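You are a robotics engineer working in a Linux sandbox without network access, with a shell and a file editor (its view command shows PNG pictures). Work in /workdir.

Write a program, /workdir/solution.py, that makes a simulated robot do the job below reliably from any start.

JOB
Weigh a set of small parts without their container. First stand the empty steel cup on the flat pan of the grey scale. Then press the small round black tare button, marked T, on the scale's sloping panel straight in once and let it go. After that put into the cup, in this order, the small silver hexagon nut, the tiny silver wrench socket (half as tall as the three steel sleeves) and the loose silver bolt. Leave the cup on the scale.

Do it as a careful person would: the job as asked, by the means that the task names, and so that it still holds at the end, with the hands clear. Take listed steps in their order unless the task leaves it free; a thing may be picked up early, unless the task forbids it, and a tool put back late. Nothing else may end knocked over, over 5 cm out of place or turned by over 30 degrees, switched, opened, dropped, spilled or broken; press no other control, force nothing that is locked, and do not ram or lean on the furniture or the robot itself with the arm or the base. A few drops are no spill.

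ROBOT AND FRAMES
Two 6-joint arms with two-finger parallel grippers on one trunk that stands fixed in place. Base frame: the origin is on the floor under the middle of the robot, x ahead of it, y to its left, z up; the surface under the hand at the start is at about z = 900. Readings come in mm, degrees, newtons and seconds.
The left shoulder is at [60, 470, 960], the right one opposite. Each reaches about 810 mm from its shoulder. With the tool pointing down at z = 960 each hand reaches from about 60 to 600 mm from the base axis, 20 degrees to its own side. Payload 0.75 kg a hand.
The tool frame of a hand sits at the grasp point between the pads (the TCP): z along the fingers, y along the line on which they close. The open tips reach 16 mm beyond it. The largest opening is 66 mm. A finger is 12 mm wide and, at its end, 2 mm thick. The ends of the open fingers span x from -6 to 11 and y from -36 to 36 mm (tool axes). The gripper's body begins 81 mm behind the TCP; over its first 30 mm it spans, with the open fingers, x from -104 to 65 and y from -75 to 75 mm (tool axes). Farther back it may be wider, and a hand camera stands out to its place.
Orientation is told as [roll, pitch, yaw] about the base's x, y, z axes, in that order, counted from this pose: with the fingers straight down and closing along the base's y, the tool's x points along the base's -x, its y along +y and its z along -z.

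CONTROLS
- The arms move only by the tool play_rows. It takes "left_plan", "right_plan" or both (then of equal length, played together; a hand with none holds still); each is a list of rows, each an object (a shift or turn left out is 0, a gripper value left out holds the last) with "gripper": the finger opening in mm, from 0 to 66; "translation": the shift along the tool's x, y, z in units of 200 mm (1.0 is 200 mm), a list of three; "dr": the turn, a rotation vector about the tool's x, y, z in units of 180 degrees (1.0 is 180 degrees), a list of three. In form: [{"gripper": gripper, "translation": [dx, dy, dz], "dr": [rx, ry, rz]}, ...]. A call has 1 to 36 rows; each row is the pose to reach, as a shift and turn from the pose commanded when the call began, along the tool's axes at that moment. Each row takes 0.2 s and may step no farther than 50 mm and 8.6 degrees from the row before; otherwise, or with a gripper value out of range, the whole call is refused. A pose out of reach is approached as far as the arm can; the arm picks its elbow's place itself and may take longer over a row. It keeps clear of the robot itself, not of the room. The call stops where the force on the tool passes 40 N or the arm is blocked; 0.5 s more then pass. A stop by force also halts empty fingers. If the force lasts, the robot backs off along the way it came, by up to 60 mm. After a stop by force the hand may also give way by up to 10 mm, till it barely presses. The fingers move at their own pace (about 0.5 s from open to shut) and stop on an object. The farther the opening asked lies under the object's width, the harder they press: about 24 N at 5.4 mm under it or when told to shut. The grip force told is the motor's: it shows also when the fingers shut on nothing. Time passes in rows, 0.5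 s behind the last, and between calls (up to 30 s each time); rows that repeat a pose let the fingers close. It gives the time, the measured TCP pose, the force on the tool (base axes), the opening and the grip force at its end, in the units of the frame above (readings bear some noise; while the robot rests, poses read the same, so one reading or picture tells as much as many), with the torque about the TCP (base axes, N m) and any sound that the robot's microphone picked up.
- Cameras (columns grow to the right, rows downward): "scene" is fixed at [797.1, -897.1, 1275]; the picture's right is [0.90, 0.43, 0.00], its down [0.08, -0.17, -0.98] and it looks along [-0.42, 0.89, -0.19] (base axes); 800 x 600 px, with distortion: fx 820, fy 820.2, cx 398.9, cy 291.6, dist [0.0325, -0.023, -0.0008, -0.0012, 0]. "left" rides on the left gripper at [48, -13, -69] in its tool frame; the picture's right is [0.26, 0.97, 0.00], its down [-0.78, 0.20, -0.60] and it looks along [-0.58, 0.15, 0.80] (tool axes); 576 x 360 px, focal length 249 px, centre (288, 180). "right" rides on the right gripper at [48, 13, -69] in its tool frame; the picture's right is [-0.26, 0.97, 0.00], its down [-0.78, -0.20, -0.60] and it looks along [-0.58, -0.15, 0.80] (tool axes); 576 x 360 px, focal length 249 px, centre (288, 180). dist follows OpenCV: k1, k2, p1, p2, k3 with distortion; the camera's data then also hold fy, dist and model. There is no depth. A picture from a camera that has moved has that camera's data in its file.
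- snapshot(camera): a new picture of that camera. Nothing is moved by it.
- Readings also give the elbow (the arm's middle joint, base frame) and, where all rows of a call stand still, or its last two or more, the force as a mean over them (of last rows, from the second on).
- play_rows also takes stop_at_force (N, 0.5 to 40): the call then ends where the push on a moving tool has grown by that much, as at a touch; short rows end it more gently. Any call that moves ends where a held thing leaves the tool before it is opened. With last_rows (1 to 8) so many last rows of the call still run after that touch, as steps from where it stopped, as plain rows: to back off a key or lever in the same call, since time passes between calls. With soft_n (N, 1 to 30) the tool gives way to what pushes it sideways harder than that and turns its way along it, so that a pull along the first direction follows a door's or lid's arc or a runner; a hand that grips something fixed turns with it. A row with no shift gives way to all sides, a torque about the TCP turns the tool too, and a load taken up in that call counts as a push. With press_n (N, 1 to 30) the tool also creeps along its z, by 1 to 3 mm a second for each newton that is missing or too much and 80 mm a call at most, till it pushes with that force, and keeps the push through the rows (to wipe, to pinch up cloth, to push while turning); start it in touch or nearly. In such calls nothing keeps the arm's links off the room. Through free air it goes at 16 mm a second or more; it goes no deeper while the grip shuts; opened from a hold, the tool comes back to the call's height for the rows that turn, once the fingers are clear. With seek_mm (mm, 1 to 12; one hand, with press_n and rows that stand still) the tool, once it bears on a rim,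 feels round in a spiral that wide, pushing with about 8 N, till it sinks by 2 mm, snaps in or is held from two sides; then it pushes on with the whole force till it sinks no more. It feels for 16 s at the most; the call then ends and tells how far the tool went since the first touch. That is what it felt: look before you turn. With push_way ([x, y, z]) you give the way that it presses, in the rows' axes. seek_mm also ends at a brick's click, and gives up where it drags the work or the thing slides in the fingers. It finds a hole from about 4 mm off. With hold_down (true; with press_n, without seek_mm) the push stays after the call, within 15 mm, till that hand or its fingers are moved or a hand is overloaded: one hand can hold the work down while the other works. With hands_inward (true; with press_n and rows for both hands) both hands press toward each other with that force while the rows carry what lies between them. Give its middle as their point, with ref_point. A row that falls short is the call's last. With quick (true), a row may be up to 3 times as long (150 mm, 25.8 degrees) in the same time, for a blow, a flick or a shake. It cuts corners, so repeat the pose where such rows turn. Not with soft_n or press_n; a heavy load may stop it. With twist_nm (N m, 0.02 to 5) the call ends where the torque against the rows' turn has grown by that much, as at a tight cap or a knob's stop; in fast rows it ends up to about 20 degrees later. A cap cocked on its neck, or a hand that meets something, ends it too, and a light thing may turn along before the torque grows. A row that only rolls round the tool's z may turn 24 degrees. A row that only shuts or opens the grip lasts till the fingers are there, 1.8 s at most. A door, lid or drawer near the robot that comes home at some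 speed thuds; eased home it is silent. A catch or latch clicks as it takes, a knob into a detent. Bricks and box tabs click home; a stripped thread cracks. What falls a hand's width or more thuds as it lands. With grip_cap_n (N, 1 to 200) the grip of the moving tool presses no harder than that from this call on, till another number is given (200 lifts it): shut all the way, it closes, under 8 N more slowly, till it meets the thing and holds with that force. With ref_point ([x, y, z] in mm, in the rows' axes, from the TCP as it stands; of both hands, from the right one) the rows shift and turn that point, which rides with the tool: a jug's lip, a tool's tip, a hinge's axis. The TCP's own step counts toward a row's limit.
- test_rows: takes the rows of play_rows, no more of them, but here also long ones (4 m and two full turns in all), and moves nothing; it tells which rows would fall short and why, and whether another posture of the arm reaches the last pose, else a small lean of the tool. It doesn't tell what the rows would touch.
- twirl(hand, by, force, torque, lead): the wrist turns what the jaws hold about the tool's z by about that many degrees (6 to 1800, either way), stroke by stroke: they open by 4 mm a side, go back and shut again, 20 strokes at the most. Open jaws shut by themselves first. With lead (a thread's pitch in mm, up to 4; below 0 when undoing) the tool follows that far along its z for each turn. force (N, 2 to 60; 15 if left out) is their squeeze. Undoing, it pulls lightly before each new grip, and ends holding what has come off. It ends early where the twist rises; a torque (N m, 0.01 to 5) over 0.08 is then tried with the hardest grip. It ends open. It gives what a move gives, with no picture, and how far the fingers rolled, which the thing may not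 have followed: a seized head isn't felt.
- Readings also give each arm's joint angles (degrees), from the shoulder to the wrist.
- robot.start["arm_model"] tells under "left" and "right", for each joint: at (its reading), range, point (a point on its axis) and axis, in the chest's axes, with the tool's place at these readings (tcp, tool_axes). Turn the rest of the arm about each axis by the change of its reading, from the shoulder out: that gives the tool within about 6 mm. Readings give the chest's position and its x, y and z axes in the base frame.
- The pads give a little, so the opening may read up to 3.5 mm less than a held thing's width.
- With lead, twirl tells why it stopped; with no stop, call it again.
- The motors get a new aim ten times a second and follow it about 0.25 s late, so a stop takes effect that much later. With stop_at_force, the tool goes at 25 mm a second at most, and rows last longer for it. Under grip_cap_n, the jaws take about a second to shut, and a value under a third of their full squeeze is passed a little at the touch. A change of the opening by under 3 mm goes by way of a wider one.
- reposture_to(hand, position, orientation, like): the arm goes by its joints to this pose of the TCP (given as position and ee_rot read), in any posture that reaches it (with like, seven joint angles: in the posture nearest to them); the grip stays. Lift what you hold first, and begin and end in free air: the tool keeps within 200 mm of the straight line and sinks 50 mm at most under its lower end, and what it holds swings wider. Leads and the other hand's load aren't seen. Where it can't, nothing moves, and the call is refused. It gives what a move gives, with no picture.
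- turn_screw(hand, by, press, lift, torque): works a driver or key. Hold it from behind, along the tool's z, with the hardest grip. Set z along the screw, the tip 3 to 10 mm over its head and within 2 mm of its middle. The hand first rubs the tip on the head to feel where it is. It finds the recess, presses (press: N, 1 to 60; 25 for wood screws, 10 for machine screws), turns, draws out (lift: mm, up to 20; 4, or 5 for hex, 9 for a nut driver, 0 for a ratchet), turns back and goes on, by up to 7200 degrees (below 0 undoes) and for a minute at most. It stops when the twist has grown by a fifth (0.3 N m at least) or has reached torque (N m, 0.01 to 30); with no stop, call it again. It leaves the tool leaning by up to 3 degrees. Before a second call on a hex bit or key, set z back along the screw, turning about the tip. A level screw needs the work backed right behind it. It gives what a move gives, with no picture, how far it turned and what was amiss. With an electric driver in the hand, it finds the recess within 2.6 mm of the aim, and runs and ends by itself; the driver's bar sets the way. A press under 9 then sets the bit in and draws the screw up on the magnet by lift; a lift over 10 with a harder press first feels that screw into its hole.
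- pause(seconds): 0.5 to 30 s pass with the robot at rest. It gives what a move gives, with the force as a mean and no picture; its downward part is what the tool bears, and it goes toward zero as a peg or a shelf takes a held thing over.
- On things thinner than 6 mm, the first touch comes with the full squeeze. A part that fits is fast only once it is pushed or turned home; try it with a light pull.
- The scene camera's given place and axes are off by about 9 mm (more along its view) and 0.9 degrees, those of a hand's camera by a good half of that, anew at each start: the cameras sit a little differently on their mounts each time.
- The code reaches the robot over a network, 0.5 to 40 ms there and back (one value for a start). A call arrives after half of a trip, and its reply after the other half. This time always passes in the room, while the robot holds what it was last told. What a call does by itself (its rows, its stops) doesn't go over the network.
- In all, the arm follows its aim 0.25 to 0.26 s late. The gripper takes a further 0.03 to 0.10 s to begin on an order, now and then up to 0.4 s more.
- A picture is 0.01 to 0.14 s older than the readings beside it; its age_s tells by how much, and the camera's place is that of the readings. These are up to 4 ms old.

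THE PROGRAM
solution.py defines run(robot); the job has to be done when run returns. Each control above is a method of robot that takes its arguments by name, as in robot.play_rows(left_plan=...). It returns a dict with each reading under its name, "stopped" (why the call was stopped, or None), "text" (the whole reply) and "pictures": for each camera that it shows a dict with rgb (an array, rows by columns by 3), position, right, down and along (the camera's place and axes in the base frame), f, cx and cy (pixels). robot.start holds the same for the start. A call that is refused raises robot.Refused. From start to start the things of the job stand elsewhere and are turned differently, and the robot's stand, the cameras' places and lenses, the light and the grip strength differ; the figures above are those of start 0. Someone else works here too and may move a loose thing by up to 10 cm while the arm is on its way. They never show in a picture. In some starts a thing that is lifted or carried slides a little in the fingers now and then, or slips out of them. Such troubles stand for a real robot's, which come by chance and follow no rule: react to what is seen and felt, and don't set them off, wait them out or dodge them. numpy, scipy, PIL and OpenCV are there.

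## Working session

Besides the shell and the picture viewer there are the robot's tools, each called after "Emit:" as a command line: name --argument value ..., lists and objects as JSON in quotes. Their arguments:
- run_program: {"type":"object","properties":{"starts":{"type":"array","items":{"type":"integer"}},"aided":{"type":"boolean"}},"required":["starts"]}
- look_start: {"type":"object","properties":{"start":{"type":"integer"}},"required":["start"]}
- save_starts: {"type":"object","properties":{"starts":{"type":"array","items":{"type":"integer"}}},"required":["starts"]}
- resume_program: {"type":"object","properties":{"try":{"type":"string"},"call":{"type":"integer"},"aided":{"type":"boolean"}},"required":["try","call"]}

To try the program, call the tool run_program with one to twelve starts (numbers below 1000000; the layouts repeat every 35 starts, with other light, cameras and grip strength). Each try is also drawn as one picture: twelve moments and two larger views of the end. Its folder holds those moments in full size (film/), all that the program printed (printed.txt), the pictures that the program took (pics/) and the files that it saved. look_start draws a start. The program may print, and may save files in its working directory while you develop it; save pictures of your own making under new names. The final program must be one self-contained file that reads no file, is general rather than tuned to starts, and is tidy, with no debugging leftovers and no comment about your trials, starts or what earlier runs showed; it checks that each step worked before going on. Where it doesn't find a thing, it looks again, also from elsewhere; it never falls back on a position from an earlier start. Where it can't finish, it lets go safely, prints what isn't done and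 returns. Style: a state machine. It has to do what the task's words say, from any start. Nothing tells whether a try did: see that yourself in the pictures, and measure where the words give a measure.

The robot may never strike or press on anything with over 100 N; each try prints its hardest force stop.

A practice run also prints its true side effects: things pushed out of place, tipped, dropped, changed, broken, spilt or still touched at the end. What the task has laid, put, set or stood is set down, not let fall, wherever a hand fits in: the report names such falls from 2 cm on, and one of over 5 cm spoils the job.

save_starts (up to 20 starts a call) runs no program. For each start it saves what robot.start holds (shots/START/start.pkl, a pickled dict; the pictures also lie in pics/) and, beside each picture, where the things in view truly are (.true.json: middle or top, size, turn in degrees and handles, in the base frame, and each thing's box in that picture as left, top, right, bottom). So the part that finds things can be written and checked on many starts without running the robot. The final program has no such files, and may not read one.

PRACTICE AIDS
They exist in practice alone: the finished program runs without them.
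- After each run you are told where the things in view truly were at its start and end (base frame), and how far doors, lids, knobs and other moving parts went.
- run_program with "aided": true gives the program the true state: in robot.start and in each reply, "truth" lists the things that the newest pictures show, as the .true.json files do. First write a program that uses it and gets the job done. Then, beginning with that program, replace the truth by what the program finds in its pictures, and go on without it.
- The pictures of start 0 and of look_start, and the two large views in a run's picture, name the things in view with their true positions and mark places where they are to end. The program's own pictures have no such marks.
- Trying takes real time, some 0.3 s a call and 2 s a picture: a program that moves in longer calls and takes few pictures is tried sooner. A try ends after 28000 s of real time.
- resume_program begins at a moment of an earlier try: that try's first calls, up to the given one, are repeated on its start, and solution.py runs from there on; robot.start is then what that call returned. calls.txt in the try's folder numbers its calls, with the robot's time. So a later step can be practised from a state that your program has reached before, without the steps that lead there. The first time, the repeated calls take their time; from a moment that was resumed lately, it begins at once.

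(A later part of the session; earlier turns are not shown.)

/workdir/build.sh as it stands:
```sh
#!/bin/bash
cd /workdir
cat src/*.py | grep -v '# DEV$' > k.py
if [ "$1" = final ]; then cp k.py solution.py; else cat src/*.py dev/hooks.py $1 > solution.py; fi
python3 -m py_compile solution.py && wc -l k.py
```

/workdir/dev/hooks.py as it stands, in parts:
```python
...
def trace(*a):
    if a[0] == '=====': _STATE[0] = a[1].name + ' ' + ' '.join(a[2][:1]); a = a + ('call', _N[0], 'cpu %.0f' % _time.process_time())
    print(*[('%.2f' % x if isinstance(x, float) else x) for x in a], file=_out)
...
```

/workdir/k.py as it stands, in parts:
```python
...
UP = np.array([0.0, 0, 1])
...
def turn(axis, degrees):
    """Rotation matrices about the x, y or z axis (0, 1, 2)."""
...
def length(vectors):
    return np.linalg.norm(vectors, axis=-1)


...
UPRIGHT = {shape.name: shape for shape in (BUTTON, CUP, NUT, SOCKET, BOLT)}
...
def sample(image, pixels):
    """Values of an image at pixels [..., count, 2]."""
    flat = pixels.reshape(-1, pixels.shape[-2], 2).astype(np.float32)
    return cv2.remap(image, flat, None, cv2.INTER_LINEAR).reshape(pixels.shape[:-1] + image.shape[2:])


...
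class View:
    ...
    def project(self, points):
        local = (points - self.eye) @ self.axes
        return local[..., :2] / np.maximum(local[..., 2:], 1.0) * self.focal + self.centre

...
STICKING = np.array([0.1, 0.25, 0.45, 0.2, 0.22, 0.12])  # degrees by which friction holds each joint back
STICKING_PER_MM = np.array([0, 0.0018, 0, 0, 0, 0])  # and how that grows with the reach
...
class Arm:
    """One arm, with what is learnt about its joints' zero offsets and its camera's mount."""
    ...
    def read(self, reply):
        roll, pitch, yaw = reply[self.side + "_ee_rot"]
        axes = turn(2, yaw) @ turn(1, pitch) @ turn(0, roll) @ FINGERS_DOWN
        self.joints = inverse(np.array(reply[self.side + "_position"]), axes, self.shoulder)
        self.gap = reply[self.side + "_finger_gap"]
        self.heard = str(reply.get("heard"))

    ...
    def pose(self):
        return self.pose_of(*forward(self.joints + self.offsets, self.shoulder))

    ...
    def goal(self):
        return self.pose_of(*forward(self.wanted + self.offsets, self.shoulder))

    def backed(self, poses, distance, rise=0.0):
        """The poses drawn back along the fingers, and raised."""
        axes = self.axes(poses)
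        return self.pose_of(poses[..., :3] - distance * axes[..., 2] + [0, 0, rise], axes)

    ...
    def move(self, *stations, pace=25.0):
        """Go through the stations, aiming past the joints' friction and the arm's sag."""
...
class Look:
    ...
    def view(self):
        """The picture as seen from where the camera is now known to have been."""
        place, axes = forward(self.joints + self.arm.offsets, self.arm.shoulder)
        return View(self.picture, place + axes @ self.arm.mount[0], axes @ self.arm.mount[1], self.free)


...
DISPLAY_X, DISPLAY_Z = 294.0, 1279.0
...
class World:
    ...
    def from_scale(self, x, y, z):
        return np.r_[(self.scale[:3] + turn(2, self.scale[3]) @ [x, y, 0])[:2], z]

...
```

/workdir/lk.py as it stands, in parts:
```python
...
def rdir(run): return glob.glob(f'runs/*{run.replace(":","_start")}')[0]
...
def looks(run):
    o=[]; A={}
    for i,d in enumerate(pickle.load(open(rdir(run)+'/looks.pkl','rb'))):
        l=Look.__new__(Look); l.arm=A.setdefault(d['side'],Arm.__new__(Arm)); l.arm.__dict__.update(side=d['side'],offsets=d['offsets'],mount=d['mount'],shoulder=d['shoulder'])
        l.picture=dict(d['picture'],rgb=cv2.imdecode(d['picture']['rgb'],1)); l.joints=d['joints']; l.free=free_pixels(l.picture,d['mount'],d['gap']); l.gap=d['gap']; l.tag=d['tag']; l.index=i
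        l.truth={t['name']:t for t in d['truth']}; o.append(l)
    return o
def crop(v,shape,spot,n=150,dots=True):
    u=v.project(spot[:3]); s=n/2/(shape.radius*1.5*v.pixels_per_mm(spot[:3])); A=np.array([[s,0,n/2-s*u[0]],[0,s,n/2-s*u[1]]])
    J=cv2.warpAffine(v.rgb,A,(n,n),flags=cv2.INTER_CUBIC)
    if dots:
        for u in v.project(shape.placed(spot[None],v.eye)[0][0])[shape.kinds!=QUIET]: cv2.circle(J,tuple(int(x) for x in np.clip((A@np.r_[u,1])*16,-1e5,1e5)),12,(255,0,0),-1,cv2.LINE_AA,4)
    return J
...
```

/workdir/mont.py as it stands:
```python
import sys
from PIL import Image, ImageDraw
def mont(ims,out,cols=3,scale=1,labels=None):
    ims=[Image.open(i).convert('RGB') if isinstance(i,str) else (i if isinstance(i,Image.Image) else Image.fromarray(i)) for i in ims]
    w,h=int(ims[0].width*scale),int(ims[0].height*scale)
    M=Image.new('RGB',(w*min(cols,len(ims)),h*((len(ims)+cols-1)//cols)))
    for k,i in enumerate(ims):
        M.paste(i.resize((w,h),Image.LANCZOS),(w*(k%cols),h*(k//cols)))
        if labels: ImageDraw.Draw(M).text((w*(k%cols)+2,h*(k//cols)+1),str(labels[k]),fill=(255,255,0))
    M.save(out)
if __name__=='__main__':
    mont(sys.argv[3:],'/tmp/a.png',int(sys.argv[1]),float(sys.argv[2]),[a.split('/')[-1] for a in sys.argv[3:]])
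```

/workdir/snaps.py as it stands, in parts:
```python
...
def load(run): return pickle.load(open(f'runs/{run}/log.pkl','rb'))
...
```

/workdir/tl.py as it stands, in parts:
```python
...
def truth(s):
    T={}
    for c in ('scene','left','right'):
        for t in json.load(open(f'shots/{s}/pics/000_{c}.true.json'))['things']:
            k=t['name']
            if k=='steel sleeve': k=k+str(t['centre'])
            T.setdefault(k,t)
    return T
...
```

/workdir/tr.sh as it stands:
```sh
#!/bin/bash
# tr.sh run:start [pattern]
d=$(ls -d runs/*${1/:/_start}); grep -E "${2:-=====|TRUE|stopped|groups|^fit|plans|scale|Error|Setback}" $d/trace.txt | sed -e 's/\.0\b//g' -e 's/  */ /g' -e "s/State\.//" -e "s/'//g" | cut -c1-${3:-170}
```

View /tmp/a.png

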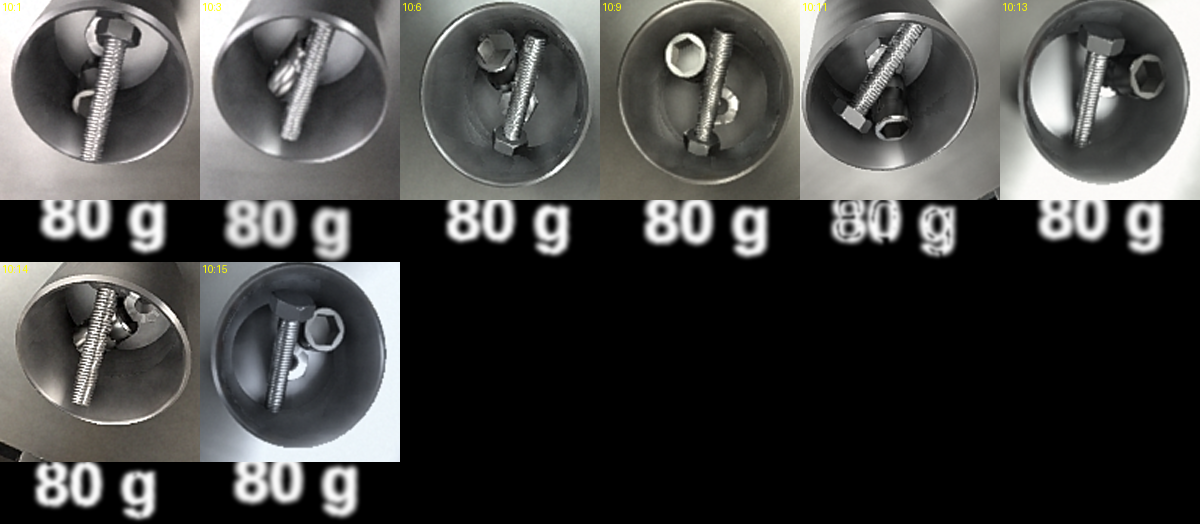

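```bash
cd /workdir && for r in 3 13; do echo "-- $r"; ./tr.sh 10:$r 'Setback|fit socket|groups socket|TRUE.*socket' 190 | sed -n 5,24p; done; echo; ./tr.sh 10:9 'Setback|fit bolt|groups bolt' 190 | head -6
cat > t14.py <<'E'
from lk import *
import re
ims=[];labs=[]
name=sys.argv[1]; sh=UPRIGHT[name]
for d in sorted(glob.glob('runs/%03d_start*'%int(sys.argv[2]))):
    run=sys.argv[2]+':'+d.split('start')[1]; L=looks(run); tr=open(d+'/trace.txt').read()
    for m in re.finditer(r'look (\d+) .*\nfit %s was \[(.*?)\] (?:\[(.*?)\] (\S+))?'%name,tr):
        l=L[int(m.group(1))]; s=np.array(m.group(2).split(),float); ok=m.group(3) and float(m.group(4))>.4
        if ok: s+=np.array(m.group(3).split(),float)
        ims.append(crop(l.view(),sh,s,150)); labs.append('%s %s %s'%(run,m.group(1),m.group(4)))
mont(ims,'/tmp/a.png',8,1.0,labs)
E
python3 t14.py socket 10
```

```text
-- 3
fit socket was [480.3 -74.5 928. 36.2] [ 0.1 0.1 0. -0.2] 0.85 [-14.7 -3.5 0. 4.6] 0.38 true [475, -78, 914]
 look 35 TRUE socket [475, -79, 914] y96 t0 INHAND [10.7 -0.2 12.6]
 look 36 TRUE socket [473, -80, 948] y96 t0 INHAND [10.2 0.2 12.7]
 look 37 TRUE socket [367, 15, 934] y109 t1 INHAND [ 9.1 0.5 12.9]
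 look 38 TRUE socket [365, 15, 914] y109 t0 INHAND [ 9.9 0.8 12.8]
fit socket was [370. 20. 928. 49.6] [ 0.4 -1. 0. -0.9] 0.96 [-13.6 -6.3 0. -52. ] 0.27 true [365, 15, 914]
fit socket was [370.4 19. 928. 48.7] [-0.2 -0.7 0. 0. ] 0.85 [ -6.3 -6.3 0. -10.9] 0.29 true [365, 15, 914]
fit socket was [370.2 18.5 928. 48.7] [ -0. 0.1 0. -57.8] 0.30 [ -3.4 -14.5 0. -0.9] 0.21 true [365, 15, 914]
Setback the socket is not where it was
groups socket 0.41 [370. 17. 928. 52.] 42:0.81 | 0.12 TIPPED [371. 21. 909. 96.] 42:0.52 | true [365, 15, 914]
fit socket was [370. 17.4 928. 52. ] [ 0. 0.9 0. -62.5] 0.81 [-5.7 -5.2 0. -3.8] 0.32 true [365, 15, 914]
fit socket was [369.9 18.1 928. -10.5] [-0.5 -0.2 0. 10.3] 0.32 [ -4.6 -13. 0. 37.6] 0.23 true [365, 15, 914]
Setback the socket is not where it was
groups socket 0.43 [370. 18. 928. 46.] 45:0.83 | 0.09 TIPPED [373. 21. 909. 63.] 45:0.49 | true [365, 15, 914]
fit socket was [370. 17.7 928. 46.2] [-0.1 0.5 0. 0.5] 0.82 [-6. -5.1 0. -7.1] 0.27 true [365, 15, 914]
fit socket was [369.8 18.1 928. 46.7] [ -0.6 -0. 0. -55.4] 0.43 [ -6. -5. 0. -45.7] 0.22 true [365, 15, 914]
 look 48 TRUE socket [365, 15, 914] y111 t0 INHAND [ 9.1 1.5 13.4]
 look 49 TRUE socket [365, 15, 949] y111 t0 INHAND [ 9.2 1.9 13.2]
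 look 50 TRUE socket [499, 355, 1122] y-173 t21 INHAND [ 7.1 3.5 11.7]
 look 51 TRUE socket [526, 346, 1035] y-174 t10 INHAND [ 7.5 3.9 11.6]
-- 13
 look 19 TRUE cup [323, -17, 957] y-106 t22 INHAND [-2.8 23.3 13.1] socket [333, -26, 914] y-113 t0 
 look 20 TRUE cup [310, -31, 925] y-82 t0 socket [352, -19, 914] y-116 t0 
fit socket was [334.1 -31.3 928. 3.2] true [352, -19, 914]
Setback the socket is not where it was
groups socket 0.37 [362. -18. 928. 1.] 41:0.77 | 0.04 TIPPED [360. -16. 909. 157.] 41:0.44 | true [352, -19, 914]
groups socket 0.52 [362. -18. 928. 1.] 41:0.77,42:0.76 | 0.13 TIPPED [362. -17. 909. 113.] 42:0.52,41:0.44 | true [352, -19, 914]
fit socket was [362. -18.3 928. 0.9] [0.4 0.3 0. 5.8] 0.82 [3.6 2.7 0. 5.4] 0.59 true [352, -19, 914]
fit socket was [362.1 -18.1 928. 6.7] [ 0.6 0.3 0. -7.6] 0.65 [ 5.2 -4.3 0. 9.1] 0.37 true [352, -19, 914]
Setback the fingers are held up over the socket
fit socket was [362.3 -18. 928. -1. ] [-0. 0.2 0. 7.2] 0.81 [ 2.8 2.7 0. 39.1] 0.51 true [352, -19, 914]
fit socket was [362.3 -17.8 928. 6.3] [ 2.8 -0. 0. 17.3] 0.46 [-2.2 0.1 0. 36.3] 0.25 true [352, -19, 914]
 look 48 TRUE socket [351, -16, 948] y-116 t0 INHAND [ 1.8 10.4 12. ]
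 look 49 TRUE socket [504, 259, 1117] y-80 t14 INHAND [-2.2 7.2 10.6]
 look 50 TRUE socket [533, 243, 1032] y-80 t9 INHAND [-2.6 7.7 11.6]
 look 51 TRUE nut [530, 247, 1013] y174 t0 socket [536, 240, 1031] y-78 t10 
 look 58 TRUE cup [521, 251, 1030] y-45 t0 nut [531, 247, 1013] y173 t0 socket [537, 239, 1031] y-73 t10 bolt [523, 248, 1035] y-158 t46 INHAND [-7.1 -0.1 9.6]
 look 59 TRUE cup [522, 249, 1030] y-49 t0 nut [532, 244, 1013] y174 t0 socket [538, 236, 1031] y-68 t7 bolt [521, 251, 1027] y-162 t27 

groups bolt 1.10 [ 410. -110. 908. -4.] 8:0.93,1:0.84,7:0.83 | 0.16 [ 416. -110. 908. -4.] 11:0.53,10:0.50 | true [414, -113, 909]
fit bolt was [ 408.3 -110.7 908.5 -4.2] true [396, -176, 909]
Setback the bolt is not where it was
groups bolt 0.46 [ 391. -175. 908. 25.] 42:0.86 | 0.16 [ 622. -279. 908. 275.] 42:0.56 | true [396, -176, 909]
fit bolt was [ 391.3 -175. 908.5 25. ] [ 1.1 -0.2 0. 1.1] 0.84 [ 0. -0.8 0. 181. ] 0.65 true [396, -176, 909]
fit bolt was [ 392. -175.2 908.5 26.1] [ 0.1 -0.4 0. -0.1] 0.73 [ -2.6 -1.7 0. 180.1] 0.64 true [396, -176, 909]
```

View /tmp/a.png

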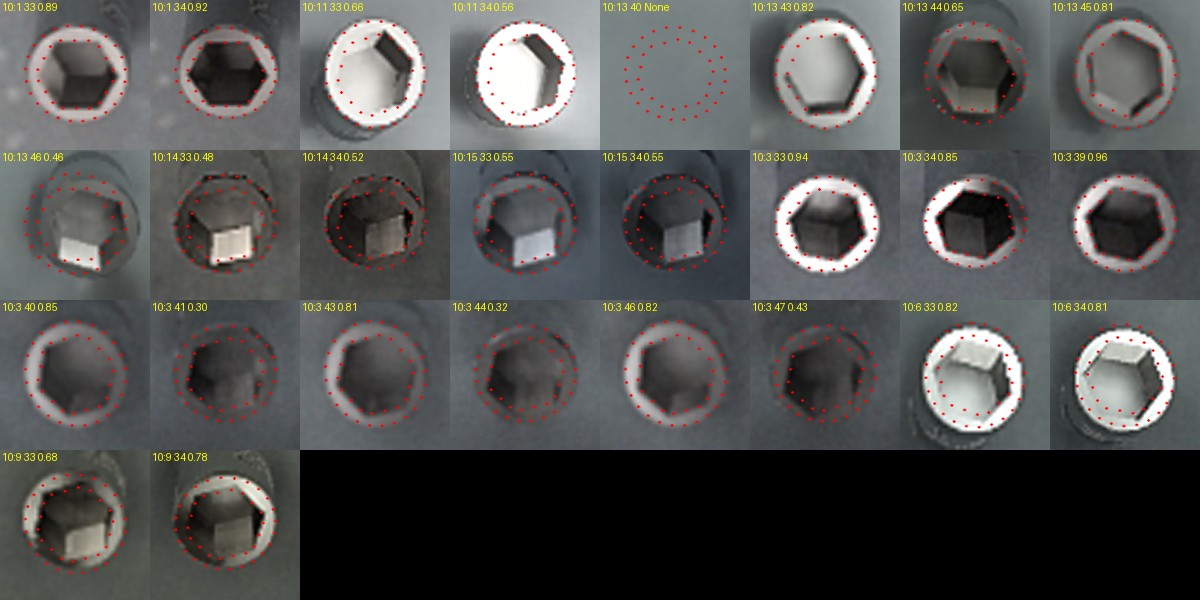

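```bash
cd /workdir && awk '/===== State.APPROACH \[.cup/,/===== State.CHECK/' runs/010_start13/trace.txt | grep -v '^adjust\|=====' | sed -e 's/\.0\b//g' -e 's/  */ /g' | cut -c1-150 | head -42; echo ...; grep -B7 -A3 'Setback the fingers are held' runs/010_start13/trace.txt | sed -e 's/\.0\b//g' -e 's/  */ /g' | cut -c1-150;  python3 lk.py 10:13 3 0.8 "[16,17,18,19,20,21]"
```

```text
plans 87.46 [ 519.4 -5.1 938.6 32.3 24.3 -158.8] 28.00 [ 504. 33.4 939.5 33.7 0. -166.4]
 31 l 23 [ 310. 469.9 1150. 15. 0. 60. ] err [ 0.4 1.8 -0.1 -0.1 -1.1 -0.3] F [10. -2. 7.] gap 66.00 t 93.40
 32 r 25 [ 474.6 0. 1006. 33.7 0. -166.4] err [ 3.4 1.5 -5.8 -1.7 -0.5 0.5] F [4. 4. 7.] gap 66.00 t 99.90
grip 66.00 -> 66.00 0.00 err [ 3.2 1.3 -6.3 -1.7 -0.5 0.5]
 look 14 
fit cup was [536.8 24.2 950. 0. ] [-1.6 1.2 0. 0. ] 0.85 [-1.6 1.1 0. 0. ] 0.85 true [527, 23, 925]
grip 28.00 -> 28.10 0.00 err [ 3.1 1.4 -7.9 -1.7 -0.5 0.5]
 36 r 2 [ 481.6 7.9 989.4 33.7 0. -166.4] err [ 2.5 -1.6 -7.4 -1.9 -0.6 0.5] F [-16. -20. -3.] gap 28.10 t 103.00
 37 r 3 [ 490.4 17.9 969.5 33.7 0. -166.4] err [-0.8 0.5 -2.7 -1.2 -0.3 0.3] F [-18. -23. -4.] gap 28.10 t 104.50
 look 15 
fit cup was [536.4 23.8 950. 0. ] [0.1 0.8 0. 0. ] 0.72 [0.1 0.8 0. 0. ] 0.72 true [527, 23, 925]
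 39 r 2 [ 494.5 22.7 961.1 33.7 0. -166.4] err [-1.2 0.4 -0.9 -1.1 -0.2 0.1] F [-20. -22. -3.] gap 28.10 t 106.00
 40 r 2 [ 500.8 29.8 947. 33.7 0. -166.4] err [ 0.5 1.4 1.2 -0.4 0.1 0. ] F [-20. -22. -4.] gap 28.10 t 107.30
 41 r 3 [ 504.1 33.6 939.5 33.7 0. -166.4] err [-0.1 -0.9 4. 0.1 0.1 -0.1] F [-11. -12. 1.] gap 28.10 t 109.00
grip 0 -> 5.50 33.40 err [ 0.6 -0.7 4.3 0.2 0.1 -0.1]
load [-1.3 30.3 18.2] [ 0.5 0.1 -0.8]
 look 16 TRUE cup [524, 18, 929] y-135 t7 INHAND [-12.5 21.5 13.3]
 44 r 6 [ 493.8 21.9 968.8 33.7 0. -166.4] err [-0.2 -1.7 -0.3 -0.7 -0.1 -0. ] F [23. 25. 0.] gap 3.80 t 112.20
 look 17 TRUE cup [517, 9, 953] y-126 t13 INHAND [-8.6 23. 17. ]
setting 23.06 [ 296.7 -19.5 943.9 33.9 0.2 -166.4]
 46 r 19 [ 296.7 -19.5 967.9 33.9 0.2 -166.4] err [-0.8 -0.8 3.7 -0.1 -0.1 0.1] F [1. 3. 8.] gap 3.80 t 117.80
 look 18 TRUE cup [321, -23, 958] y-110 t15 INHAND [-5.7 22. 16.9] socket [326, -32, 914] y-115 t0 
 48 r 1 [ 296.7 -19.5 957.9 33.9 0.2 -166.4] err [ 0.6 1.1 11.8 1.1 -0.2 0.3] F [-0. 2. 14.] gap 3.80 t 118.80
 49 r 5 [ 296.7 -19.5 940.9 33.9 0.2 -166.4] err [ 0.3 3.8 24.5 3.3 -0.1 1.2] F [-0. 2. 25.] gap 4.60 t 120.50
 look 19 TRUE cup [323, -17, 957] y-106 t22 INHAND [-2.8 23.3 13.1] socket [333, -26, 914] y-113 t0 
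grip 28.00 -> 27.80 0.10 err [-2.1 -0.5 -0.9 0.1 0. 0.3]
 52 r 9 [ 276.2 -59.2 1010.2 33.9 0.2 -166.4] err [ 0.6 -4.9 -0.8 -0.3 -0. 0.5] F [ 7. 13. -1.] gap 27.80 t 124.20
grip 66.00 -> 65.70 0.10 err [ 0.8 -5.2 -0.8 -0.4 -0.2 0.6]
 look 20 TRUE cup [310, -31, 925] y-82 t0 socket [352, -19, 914] y-116 t0 
fit cup was [330. -20. 950. 13.9] [-10.1 -9.5 0. -13.9] 0.85 [-10.1 -9.4 0. -13.9] 0.84 true [310, -31, 925]
plans 6.35 [305.8 1. 942.9 7.5 0.3 92.3] 6.35 [300.6 -56.9 942.9 7.5 0. 90.2]
 55 r 22 [ 310. -470.1 1150. 15. 0. -60. ] err [-2.8 -0.3 -0.2 0.8 0.1 -0.6] F [ -9. 2. -12.] gap 65.70 t 131.30
 56 l 23 [ 300.6 10. 1022.2 7.5 0.3 92.4] err [ 2.3 -0.2 3.4 -0.8 0.2 -0.2] F [ 1. -2. 5.] gap 66.00 t 137.40
grip 66.00 -> 66.00 0.10 err [ 2.2 -0.2 2.8 -0.8 0.2 -0.2]
 look 21 
fit cup was [319.9 -29.5 950. 0. ] [ 1.2 -0.4 0. 0. ] 0.75 [-1.4 -1.2 0. 0. ] 0.64 true [310, -31, 925]
grip 28.00 -> 28.10 0.00 err [ 2.1 -0.2 2.4 -0.9 0.2 -0.2]
 60 l 3 [ 302.3 7. 1002.4 7.5 0.3 92.3] err [ 1.1 -0.1 2.3 -0.6 0.3 -0.2] F [ 2. -4. 8.] gap 28.10 t 140.60
 61 l 3 [303.9 4.3 978.6 7.5 0.3 92.3] err [ 0.1 -1.3 -0.6 -0.6 0.1 -0.1] F [ 3. -4. 8.] gap 28.10 t 142.30
 look 22 
fit cup was [320.4 -30.2 950. 0. ] [-0.2 -0.2 0. 0. ] 0.70 [ 1.4 -0.8 0. 0. ] 0.69 true [310, -31, 925]
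 63 l 2 [304.5 3.1 968.7 7.5 0.3 92.3] err [-0.7 -0.1 0.5 -0.6 -0.1 0.2] F [ 1. -4. 6.] gap 28.10 t 144.00
...
 look 44 
fit socket was [362.1 -18.1 928. 6.7] [ 0.6 0.3 0. -7.6] 0.65 [ 5.2 -4.3 0. 9.1] 0.37 true [352, -19, 914]
adjust [-0.3 -0. 0.2 1.4 -2.8 -2.5] [-1.1 -0.3 0.1 3. -2.6 3.6] n 51 miss [0.6 1.1 2.8] [0.7]
===== State.GRASP ['socket', 'bolt'] call 144 cpu 93
 145 l 2 [ 356.5 -14.5 952.5 5.3 2.8 -152.6] err [ 1.4 -0.4 -2.5 0. 0.3 0. ] F [ 6. -10. 6.] gap 37.90 t 296.10
 146 l 2 [ 358. -15.4 935.6 5.3 2.8 -152.7] err [-2.4 2.9 -8.5 -0.8 0.2 0. ] F [ 9. -16. 4.] gap 37.90 t 297.70
 147 l 3 [ 358.8 -15.9 926.6 5.3 2.8 -152.7] err [-0.3 -0.9 7.8 0.5 -0.1 0.1] F [ 2. -6. 8.] gap 37.90 t 299.40
Setback the fingers are held up over the socket
===== State.RECOVER ['socket', 'bolt'] call 147 cpu 93
 148 l 1 [ 358.8 -15.9 926.6 5.3 2.8 -152.7] err [-0.3 -0.8 7.4 0.5 0. 0.1] F [ 1. -4. 6.] gap 37.90 t 300.30
 149 l 5 [ 356.8 -14.5 961.5 5.3 2.8 -152.6] err [ 1. -1.8 8.7 0.3 -0.2 0.1] F [-17. 28. -10.] gap 37.90 t 302.20
```

View /tmp/a.png

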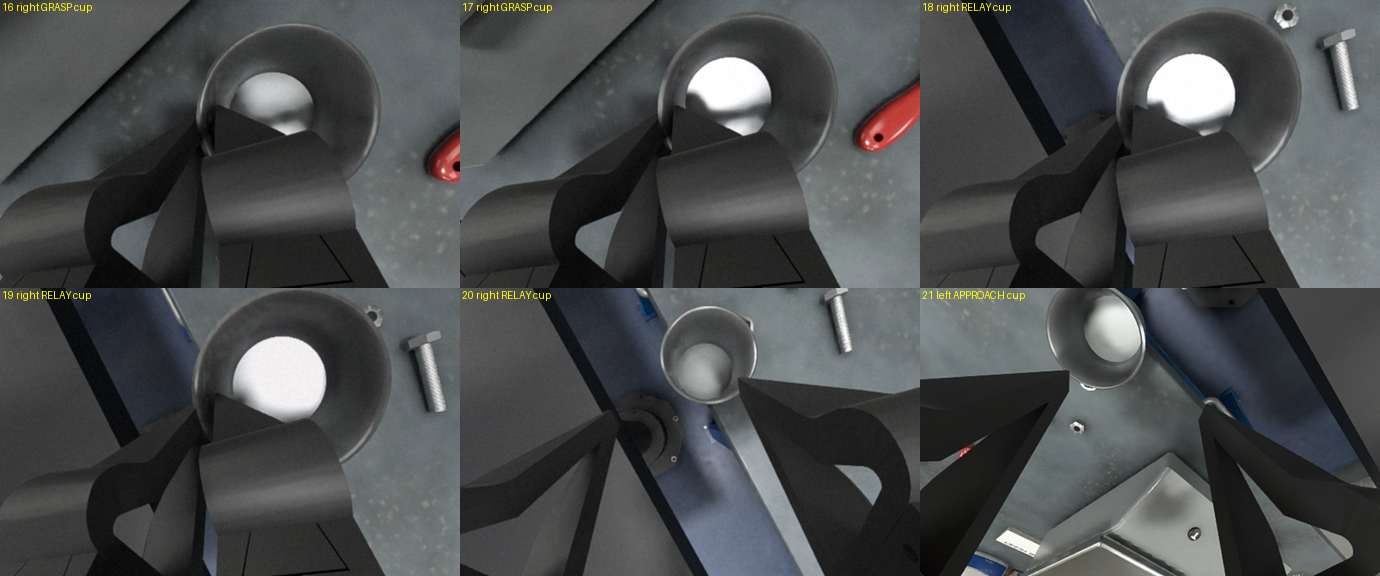

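```bash
cd /workdir && cat > t15.py <<'E'
from lk import *
np.set_printoptions(precision=2)
R={}
for d in sorted(glob.glob('runs/009*')+glob.glob('runs/010*')):
    M=pickle.load(open(d+'/moves.pkl','rb'))
    for side in ('left','right'):
        m=[x for x in M if x['side']==side and not x['tag'].startswith('TARE') and x['goal'][2]>922 and not(x['tag'][:4] in('FILL','STAN') and x['goal'][2]<1056)]
        if len(m)<18: continue
        E=np.array([x['aim']-x['joints'] for x in m]); S=np.array([x['slack'] for x in m]); Q=np.array([x['joints'] for x in m])
        reach=np.array([length(x['goal'][:2]-[60,470*(1 if side=='left' else -1)]) for x in m])
        o=[];sd=[]
        for j in range(6):
            lead=S[:,j]*(STICKING[j]+STICKING_PER_MM[j]*reach)
            A=np.c_[lead,np.ones(len(m)),reach/500,np.cos(np.radians(Q[:,1]+Q[:,2]))]
            c=least_squares(lambda c:A@c-E[:,j],np.zeros(4),loss='soft_l1',f_scale=.05).x
            o.append(c[0]); r=A@c-E[:,j]; sd.append(np.percentile(abs(r),80))
        print(d[5:],side[0],len(m),'gain',np.array(o),'p80',np.array(sd))
    f=[(M[i]['tag'].split()[1][0],[round(float(x['err'][2]),1) for x in M[i-4:i+1]]) for i in range(4,len(M)) if M[i]['tag'].startswith('GRASP') and M[i-2]['tag'].startswith('GRASP') and not M[i-3]['tag'].startswith('GRASP')]
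    print('    ',*['%s%s'%x for x in f])
ims=[]
for run,i in (('10:13',5),('10:13',6),('10:14',5),('10:14',6)):
    l=looks(run)[i]; v=l.view(); J=v.rgb.copy(); b=[x.truth['parts scale tare button']['centre'] for x in looks(run) if 'parts scale tare button' in x.truth][0]
    for k,dx in enumerate((-80,-100,-120,-140)):
        for u in v.project(np.array([[b[0]+dx,y,900] for y in range(-100,400,10)])): cv2.circle(J,tuple(int(x) for x in np.clip(u,-1e4,1e4)),1,[(255,0,0),(0,255,0),(0,255,255),(255,255,0)][k],-1)
    ims.append(J)
mont(ims,'/tmp/a.png',2,0.9,['']*4)
E
python3 t15.py
```

```text
009_start22 l 66 gain [0.77 0.98 0.69 0.99 0.73 0.49] p80 [0.2  0.36 0.47 0.38 0.33 0.29]
     c[-0.1, -0.2, -0.5, 0.5, -0.6] n[-1.0, -0.2, 0.7, 0.1, 1.4] s[-0.6, 5.0, -5.3, 1.4, 0.6] b[1.4, -1.2, -1.9, 5.3, 1.5]
009_start25 l 67 gain [1.07 0.96 0.96 1.02 0.95 1.02] p80 [0.18 0.36 0.57 0.37 0.38 0.24]
     c[-2.4, -3.8, 2.0, 1.7, 3.1] n[0.0, 0.8, 0.1, -1.7, 0.7] s[-1.4, 2.9, 4.0, -4.9, 0.2] b[0.5, 1.1, 0.9, -3.5, 0.6]
009_start8 l 68 gain [0.27 0.98 0.89 0.92 0.99 1.09] p80 [0.31 0.35 0.46 0.36 0.31 0.35]
009_start8 r 38 gain [0.99 1.   1.09 0.8  1.09 1.12] p80 [0.26 0.51 0.65 0.2  0.55 0.31]
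     c[-1.1, 2.6, -0.4, -0.7, 0.7] n[-3.3, 5.3, -2.3, -0.9, -0.7] s[2.5, -0.5, 0.1, -0.1, 0.0] b[-1.1, -2.1, 0.8, 0.8, 0.6] b[2.0, 0.4, -0.3, 0.7, -0.2] b[-0.2, -0.2, 1.3, -0.8, 5.8] b[6.4, -0.6, 0.4, 0.1, 1.5] b[0.7, 1.0, -0.7, -0.0, 1.7]
010_start1 l 74 gain [1.07 1.   1.04 0.78 1.46 0.04] p80 [0.36 0.56 0.66 0.44 0.53 0.37]
     c[-2.1, 2.4, -1.5, -3.3, -1.4] n[-2.7, 1.5, 0.6, 1.2, 0.4] s[1.3, 0.9, -2.2, 2.5, 0.5] b[1.4, -0.3, -0.7, 0.4, 0.5] b[7.8, 5.7, -3.2, 0.6, -0.2]
010_start11 l 67 gain [0.87 0.86 0.84 0.76 0.95 0.9 ] p80 [0.21 0.29 0.42 0.37 0.3  0.25]
     c[-0.4, -0.3, 0.0, -0.7, -0.4] n[3.2, -2.3, -0.3, -0.9, 1.0] s[-2.7, 0.8, 0.0, -1.5, 1.2] b[2.7, -4.6, -0.1, -1.4, 1.0]
010_start13 l 81 gain [1.3  0.97 1.14 0.98 0.91 0.93] p80 [0.18 0.51 0.69 0.35 0.49 0.25]
     c[-7.4, -2.7, -0.9, 1.2, 4.0] c[2.3, -0.6, 0.5, -0.2, -1.6] n[-2.8, 1.5, -2.8, 1.7, 0.3] s[-2.7, 1.3, -2.5, -8.5, 7.8] s[8.1, 3.7, 3.2, -1.9, -1.3] b[-0.8, 1.6, -0.2, -0.5, 2.1]
010_start14 l 67 gain [1.15 0.97 0.86 0.81 0.83 0.83] p80 [0.24 0.33 0.34 0.31 0.31 0.31]
     c[-2.0, -0.4, -0.8, 0.2, 2.4] n[0.0, 0.7, -0.2, 0.5, 0.8] s[0.9, 0.6, -0.4, 0.2, 0.2] b[0.9, 0.0, -1.6, 1.1, 1.3]
010_start15 l 68 gain [0.46 0.98 1.   1.06 1.09 1.  ] p80 [0.19 0.3  0.32 0.33 0.32 0.31]
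     c[-7.3, 3.1, 2.2, 1.3, -1.4] n[-0.0, 1.1, 1.0, 0.1, 0.0] s[-1.4, 1.2, -0.7, -0.2, -0.3] b[-2.1, -1.8, -1.0, 1.0, 1.7] b[-3.9, -1.5, -0.3, -0.9, -0.4]
010_start3 l 80 gain [0.94 1.02 0.96 0.68 1.03 1.2 ] p80 [0.25 0.33 0.48 0.32 0.41 0.27]
     c[0.6, -1.5, 1.3, 0.5, -0.3] n[0.3, -7.0, 2.6, 2.3, 0.3] s[-5.6, -3.2, 1.5, 0.3, 1.8] s[-4.4, 4.2, -0.8, -1.0, 0.6] b[0.6, 0.5, 0.1, -0.1, 4.0]
010_start6 l 68 gain [0.92 1.01 0.89 0.97 1.16 0.99] p80 [0.18 0.29 0.46 0.24 0.37 0.22]
     c[-0.2, 0.6, 0.2, 0.1, -0.2] n[-2.2, 1.4, 2.1, 0.9, -1.6] s[-1.0, 0.8, 1.4, 0.1, -1.6] b[-5.3, 1.1, -0.0, -2.2, 2.6] b[0.7, -0.0, 0.2, 0.4, 1.3]
010_start9 l 71 gain [0.92 1.02 0.88 0.47 0.74 1.02] p80 [0.26 0.4  0.58 0.28 0.35 0.35]
     c[-1.0, -0.5, -1.1, -0.2, -3.7] n[-1.0, 0.2, -0.5, -0.2, 0.4] s[3.4, -4.1, -2.7, 3.0, 0.9] b[-3.9, -0.8, 1.0, -0.2, -0.3] b[1.5, -3.7, 4.9, -2.9, 1.1]
```

View /tmp/a.png

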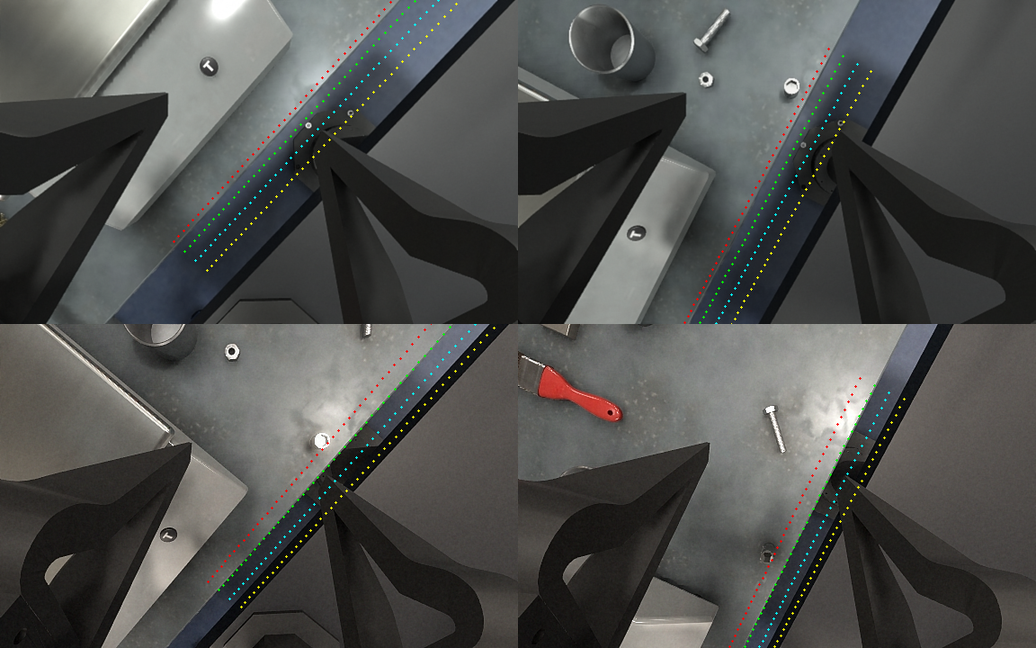

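```bash
cd /workdir && cat > t16.py <<'E'
from lk import *
np.set_printoptions(precision=2)
M=pickle.load(open(rdir(sys.argv[1])+'/moves.pkl','rb'))
for a,x in zip(M,M[1:]):
    if int(sys.argv[2])<=x['n']<=int(sys.argv[3]):
        print(x['n'],x['rows'],'daim',x['aim']-a['aim'],'lag',x['aim']-x['joints'],'slack',x['slack'].round().astype(int),'ez %.1f'%x['err'][2],np.round(x['reply'][x['side']+'_ft_force']))
E
python3 t16.py 10:13 140 158 | sed 's/  */ /g'; echo; python3 t16.py 9:22 100 110 | sed 's/  */ /g'
```

```text
142 3 daim [-0.27 2.05 0.16 0.75 -1.98 -6.04] lag [-0.13 -0.26 1.22 0.02 -1.16 -0.54] slack [-1 1 1 1 -1 -1] ez -2.7 [-10. 18. -4.]
143 3 daim [ 0.39 1.62 1.24 -0.54 -3.05 -0.07] lag [ 0.2 -0.41 1.84 -0.28 -1. -0.11] slack [ 1 1 1 -1 -1 -1] ez 1.3 [ 3. -6. 8.]
145 2 daim [-0.27 0.12 1.88 1.02 -1.61 -7.61] lag [-0.04 -0.72 1.87 -0.06 -0.8 -0.15] slack [-1 1 1 1 -1 -1] ez -2.5 [ 6. -10. 6.]
146 2 daim [ 0.1 0.1 2.66 -0.36 -2.75 0.01] lag [ 0.06 -0.46 -0.09 -0.25 0.1 -0.11] slack [ 0 1 1 0 -1 -1] ez -8.5 [ 9. -16. 4.]
147 3 daim [ 0.22 0.93 -0.89 -0.19 -0.28 0.17] lag [ 0.17 0.35 0.58 -0.2 -0.28 -0. ] slack [ 1 1 1 -1 -1 0] ez 7.8 [ 2. -6. 8.]
148 1 daim [ 0. -0. 0. -0. 0. 0.] lag [ 0.2 0.32 0.55 -0.29 -0.27 0.03] slack [ 1 1 1 -1 -1 0] ez 7.4 [ 1. -4. 6.]
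149 5 daim [-0.23 0.02 -7.62 -0.01 7.13 0.35] lag [-0.07 -0.43 1.31 -0.07 -0.95 -0.03] slack [ 0 1 -1 -1 1 1] ez 8.7 [-17. 28. -10.]
151 66 daim [ 2.5 -4.28 0.06 -4.63 4.24 -313.03] lag [ 0.18 0.15 0.72 -0.08 -0.72 -0.09] slack [ 1 1 1 0 -1 1] ez 6.5 [-6. 6. 1.]
155 3 daim [ 0.36 1.93 0.37 -1. -1.95 8.11] lag [ 0.24 0.05 1.21 -0.28 -0.9 0.21] slack [ 1 1 1 -1 -1 1] ez 8.1 [-2. 2. 3.]
156 3 daim [-0.14 1.31 3.13 0.1 -4.34 0.13] lag [ 0.03 0.07 1.24 -0.24 -0.73 0.05] slack [ 0 1 1 -1 -1 1] ez 3.7 [ 3. -6. 7.]
158 2 daim [-0.28 -1.45 2.62 0.53 -2.51 -2.5 ] lag [-0.25 -1.45 1.97 0.12 -1.44 -0.29] slack [-1 0 1 1 -1 -1] ez 3.2 [ 7. -9. 4.]

103 2 daim [ 0.05 -2.83 4.62 -0.03 -4.17 5.42] lag [-0.08 -2.04 0.12 -0.26 -0. 0.2 ] slack [ 0 -1 1 -1 -1 1] ez -0.6 [ 20. -21. 5.]
104 3 daim [ 0.33 2.12 4.26 -0.1 -4.33 0.04] lag [ 0.16 0.04 0.96 -0.25 -0.7 0.1 ] slack [ 1 1 1 -1 -1 1] ez 5.0 [ 2. -2. 6.]
106 1 daim [ 0.19 0.56 2.35 -0.1 -2.43 -5.18] lag [-0.03 0.08 0.33 -0.25 -0.17 -0.13] slack [ 1 1 1 -1 -1 -1] ez -5.3 [ 4. -4. 6.]
107 2 daim [-0.24 0.39 1.78 -0.05 -2.23 0.04] lag [-0.24 0.03 0.89 -0.24 -0.87 -0.04] slack [ 0 1 1 -1 -1 -1] ez 1.4 [ 2. -3. 5.]
108 3 daim [-0.14 0.33 1.39 -0.03 -1.81 0.08] lag [-0.21 0.02 0.97 -0.3 -0.89 0.12] slack [-1 1 1 -1 -1 0] ez 0.6 [ 2. -2. 6.]
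```

```bash
cd /workdir && cat > dev/e4.py <<'E'

def _run(robot):
    arm = Arm(robot, 'left')
    for base in ([358,-15,1000,5,3,-150],[480,60,1000,25,0,0],[330,120,1000,0,0,60]):
        base=np.array(base,float)
        for pace in (10,6,4,2.5):
            arm.move(arm.backed(base,110))
            o=[]
            for d in (94,77,60,43,26,9,0):
                arm.move(arm.backed(base,d),pace=pace); o.append(arm.pose[2]-arm.goal[2])
            print(pace,np.array(o))
E
./build.sh dev/e4.py
```

```text
1220 k.py
```

Emit:
run_program --starts '[14]' --aided true

```text
start 14: the program ran to its end; ended at 211 s after 97 calls; force stops 0; side effects: none; picture: runs/011_start14/film.png
truly, at the start (base frame, mm): steel cup middle [506.0, 166.0, 925.0], turned 169.0 degrees; parts scale pan top [510.0, 400.0, 1005.0], turned -90.0 degrees; parts scale tare button middle [346.0, 340.0, 964.0], slid to -0.0 (shut 0.0, open 2.0); nut middle [434.0, 137.0, 904.0], turned -16.0 degrees; socket middle [282.0, 150.0, 914.0], turned 81.0 degrees; bolt middle [340.0, 1.0, 909.0], turned 131.0 degrees; parts scale middle [490.0, 400.0, 1110.0], turned -90.0 degrees; vee block middle [575.0, -430.0, 944.0], turned -86.0 degrees; setup block middle [565.0, -675.0, 934.0], turned 2.0 degrees; vee block middle [560.0, -275.0, 922.0], turned -2.0 degrees; left bench drawer middle [444.0, 371.0, 754.0], slid to 0.0 (shut 0.0, open 360.0); steel sleeve middle [550.0, -180.0, 927.0], turned -90.0 degrees
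truly, at the end (base frame, mm): steel cup middle [506.0, 166.0, 925.0], turned 169.0 degrees; parts scale pan top [510.0, 400.0, 1005.0], turned -90.0 degrees; parts scale tare button middle [346.0, 340.0, 964.0], slid to -0.0 (shut 0.0, open 2.0); nut middle [434.0, 137.0, 904.0], turned -16.0 degrees; socket middle [282.0, 150.0, 914.0], turned 81.0 degrees; bolt middle [340.0, 1.0, 909.0], turned 131.0 degrees; cracked sleeve middle [548.0, -60.0, 927.0], turned -50.0 degrees; oil brush middle [620.0, 70.0, 907.0], turned 0.0 degrees; parts scale middle [490.0, 400.0, 1110.0], turned -90.0 degrees; steel sleeve middle [555.0, -120.0, 927.0], turned -70.0 degrees; vee block middle [575.0, -430.0, 944.0], turned -86.0 degrees; steel blank middle [640.0, -20.0, 906.0], turned -88.0 degrees; left bench drawer middle [444.0, 371.0, 754.0], slid to 0.0 (shut 0.0, open 360.0); steel sleeve middle [550.0, -180.0, 927.0], turned -90.0 degrees; steel blank middle [645.0, -100.0, 906.0], turned -97.0 degrees; setup block middle [565.0, -675.0, 934.0], turned 2.0 degrees
truly, parts that move: parts scale tare button slides from 0 (shut) to 2 (open) mm: -0 at the start, -0 to -0 on the way, -0 at the end; left bench drawer slides from 0 (shut) to 360 (open) mm: 0 at the start, 0 to 0 on the way, 0 at the end
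10 [ 1.5  1.5  0.1 -3.1 -1.7 -5.2 -6.1]
6 [ 1.7  2.5  0.1 -0.4 -4.  -4.8 -3. ]
4 [ 2.1  1.4 -1.4 -0.7 -2.3 -4.9 -2.7]
2.5 [ 0.7  1.8 -1.9 -0.4 -3.  -2.5 -2.9]
10 [-0.8 -0.7 -1.8 -1.7 -1.3 -1.2 -3.1]
6 [-1.4 -1.  -2.8 -2.  -1.4 -2.1 -3.9]
4 [-2.4 -2.  -2.4 -2.2 -2.9 -2.4 -3.2]
2.5 [-1.4 -1.1 -2.3 -2.4 -2.1 -4.2 -3.7]
10 [-1.2 -1.9 -1.5 -1.6 -0.8  0.6 -1.3]
6 [-0.4 -1.3 -1.  -0.4 -0.9  0.3 -0.3]
4 [-0.7 -1.3 -0.9 -0.8 -0.4 -0.4 -0.6]
2.5 [-0.8 -0.5 -0.7 -0.2 -0.4  0.6 -0.4]
```

```bash
cd /workdir && cat > t17.py <<'E'
from lk import *
import re
ims=[];labs=[]
for d in sorted(glob.glob('runs/009*')+glob.glob('runs/010*')):
    run=d[5:8].lstrip('0')+':'+d.split('start')[1]; L=looks(run); tr=open(d+'/trace.txt').read()
    w=World([]); w.scale=np.array(re.findall(r'^scale \[(.*?)\]',tr,re.M)[-1].split(),float)
    l=[l for l in L if l.tag.startswith('CHECK')][-1]
    across, up = np.meshgrid(np.arange(110, -110, -1.), np.arange(60, -60, -1.))
    P=w.from_scale(DISPLAY_X,60,DISPLAY_Z)+across[...,None]*turn(2,w.scale[3])[:,1]+up[...,None]*UP
    J=sample(l.picture['rgb'],l.view().project(P)); C=J[32:88,55:165].reshape(-1,3); o=np.argsort(C[:,1]); print(run,C[o[-150:]].mean(0).round(),np.median(C,0))
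    cv2.rectangle(J,(55,32),(165,88),(255,0,0)); ims.append(J); labs.append(run)
mont(ims,'/tmp/a.png',4,1.0,labs)
E
python3 t17.py; ./tr.sh 10:9 'TRUE.*bolt|===== State.APP' 130 | head -8
```

```text
9:22 [207. 252. 230.] [33.  38.  33.5]
9:25 [180. 248. 210.] [29. 34. 29.]
9:8 [202. 255. 223.] [36. 35. 28.]
10:1 [195. 255. 210.] [27. 28. 25.]
10:11 [237. 255. 247.] [35. 39. 33.]
10:13 [181. 253. 198.] [30. 32. 29.]
10:14 [208. 255. 238.] [27. 29. 24.]
10:15 [173. 254. 212.] [21. 26. 24.]
10:3 [165. 236. 190.] [27. 29. 26.]
10:6 [182. 255. 223.] [29. 32. 29.]
10:9 [174. 254. 204.] [28. 29. 23.]
 look 0 TRUE cup [464, 77, 925] y-156 t0 button [346, 240, 964] yNone tNone nut [426, -26, 904] y-101 t0 socket [339, 8, 914] y-11
===== APPROACH [cup, button, nut, socket, bolt] call 30 cpu 77
===== APPROACH [nut, socket, bolt] call 69 cpu 78
===== APPROACH [socket, bolt] call 100 cpu 80
===== APPROACH [bolt] call 131 cpu 82
 look 41 TRUE bolt [396, -176, 909] y-155 t0 
===== APPROACH [bolt] call 141 cpu 82
 look 45 TRUE bolt [395, -174, 909] y-156 t2 INHAND [ 2.3 -2.1 7.5]
```

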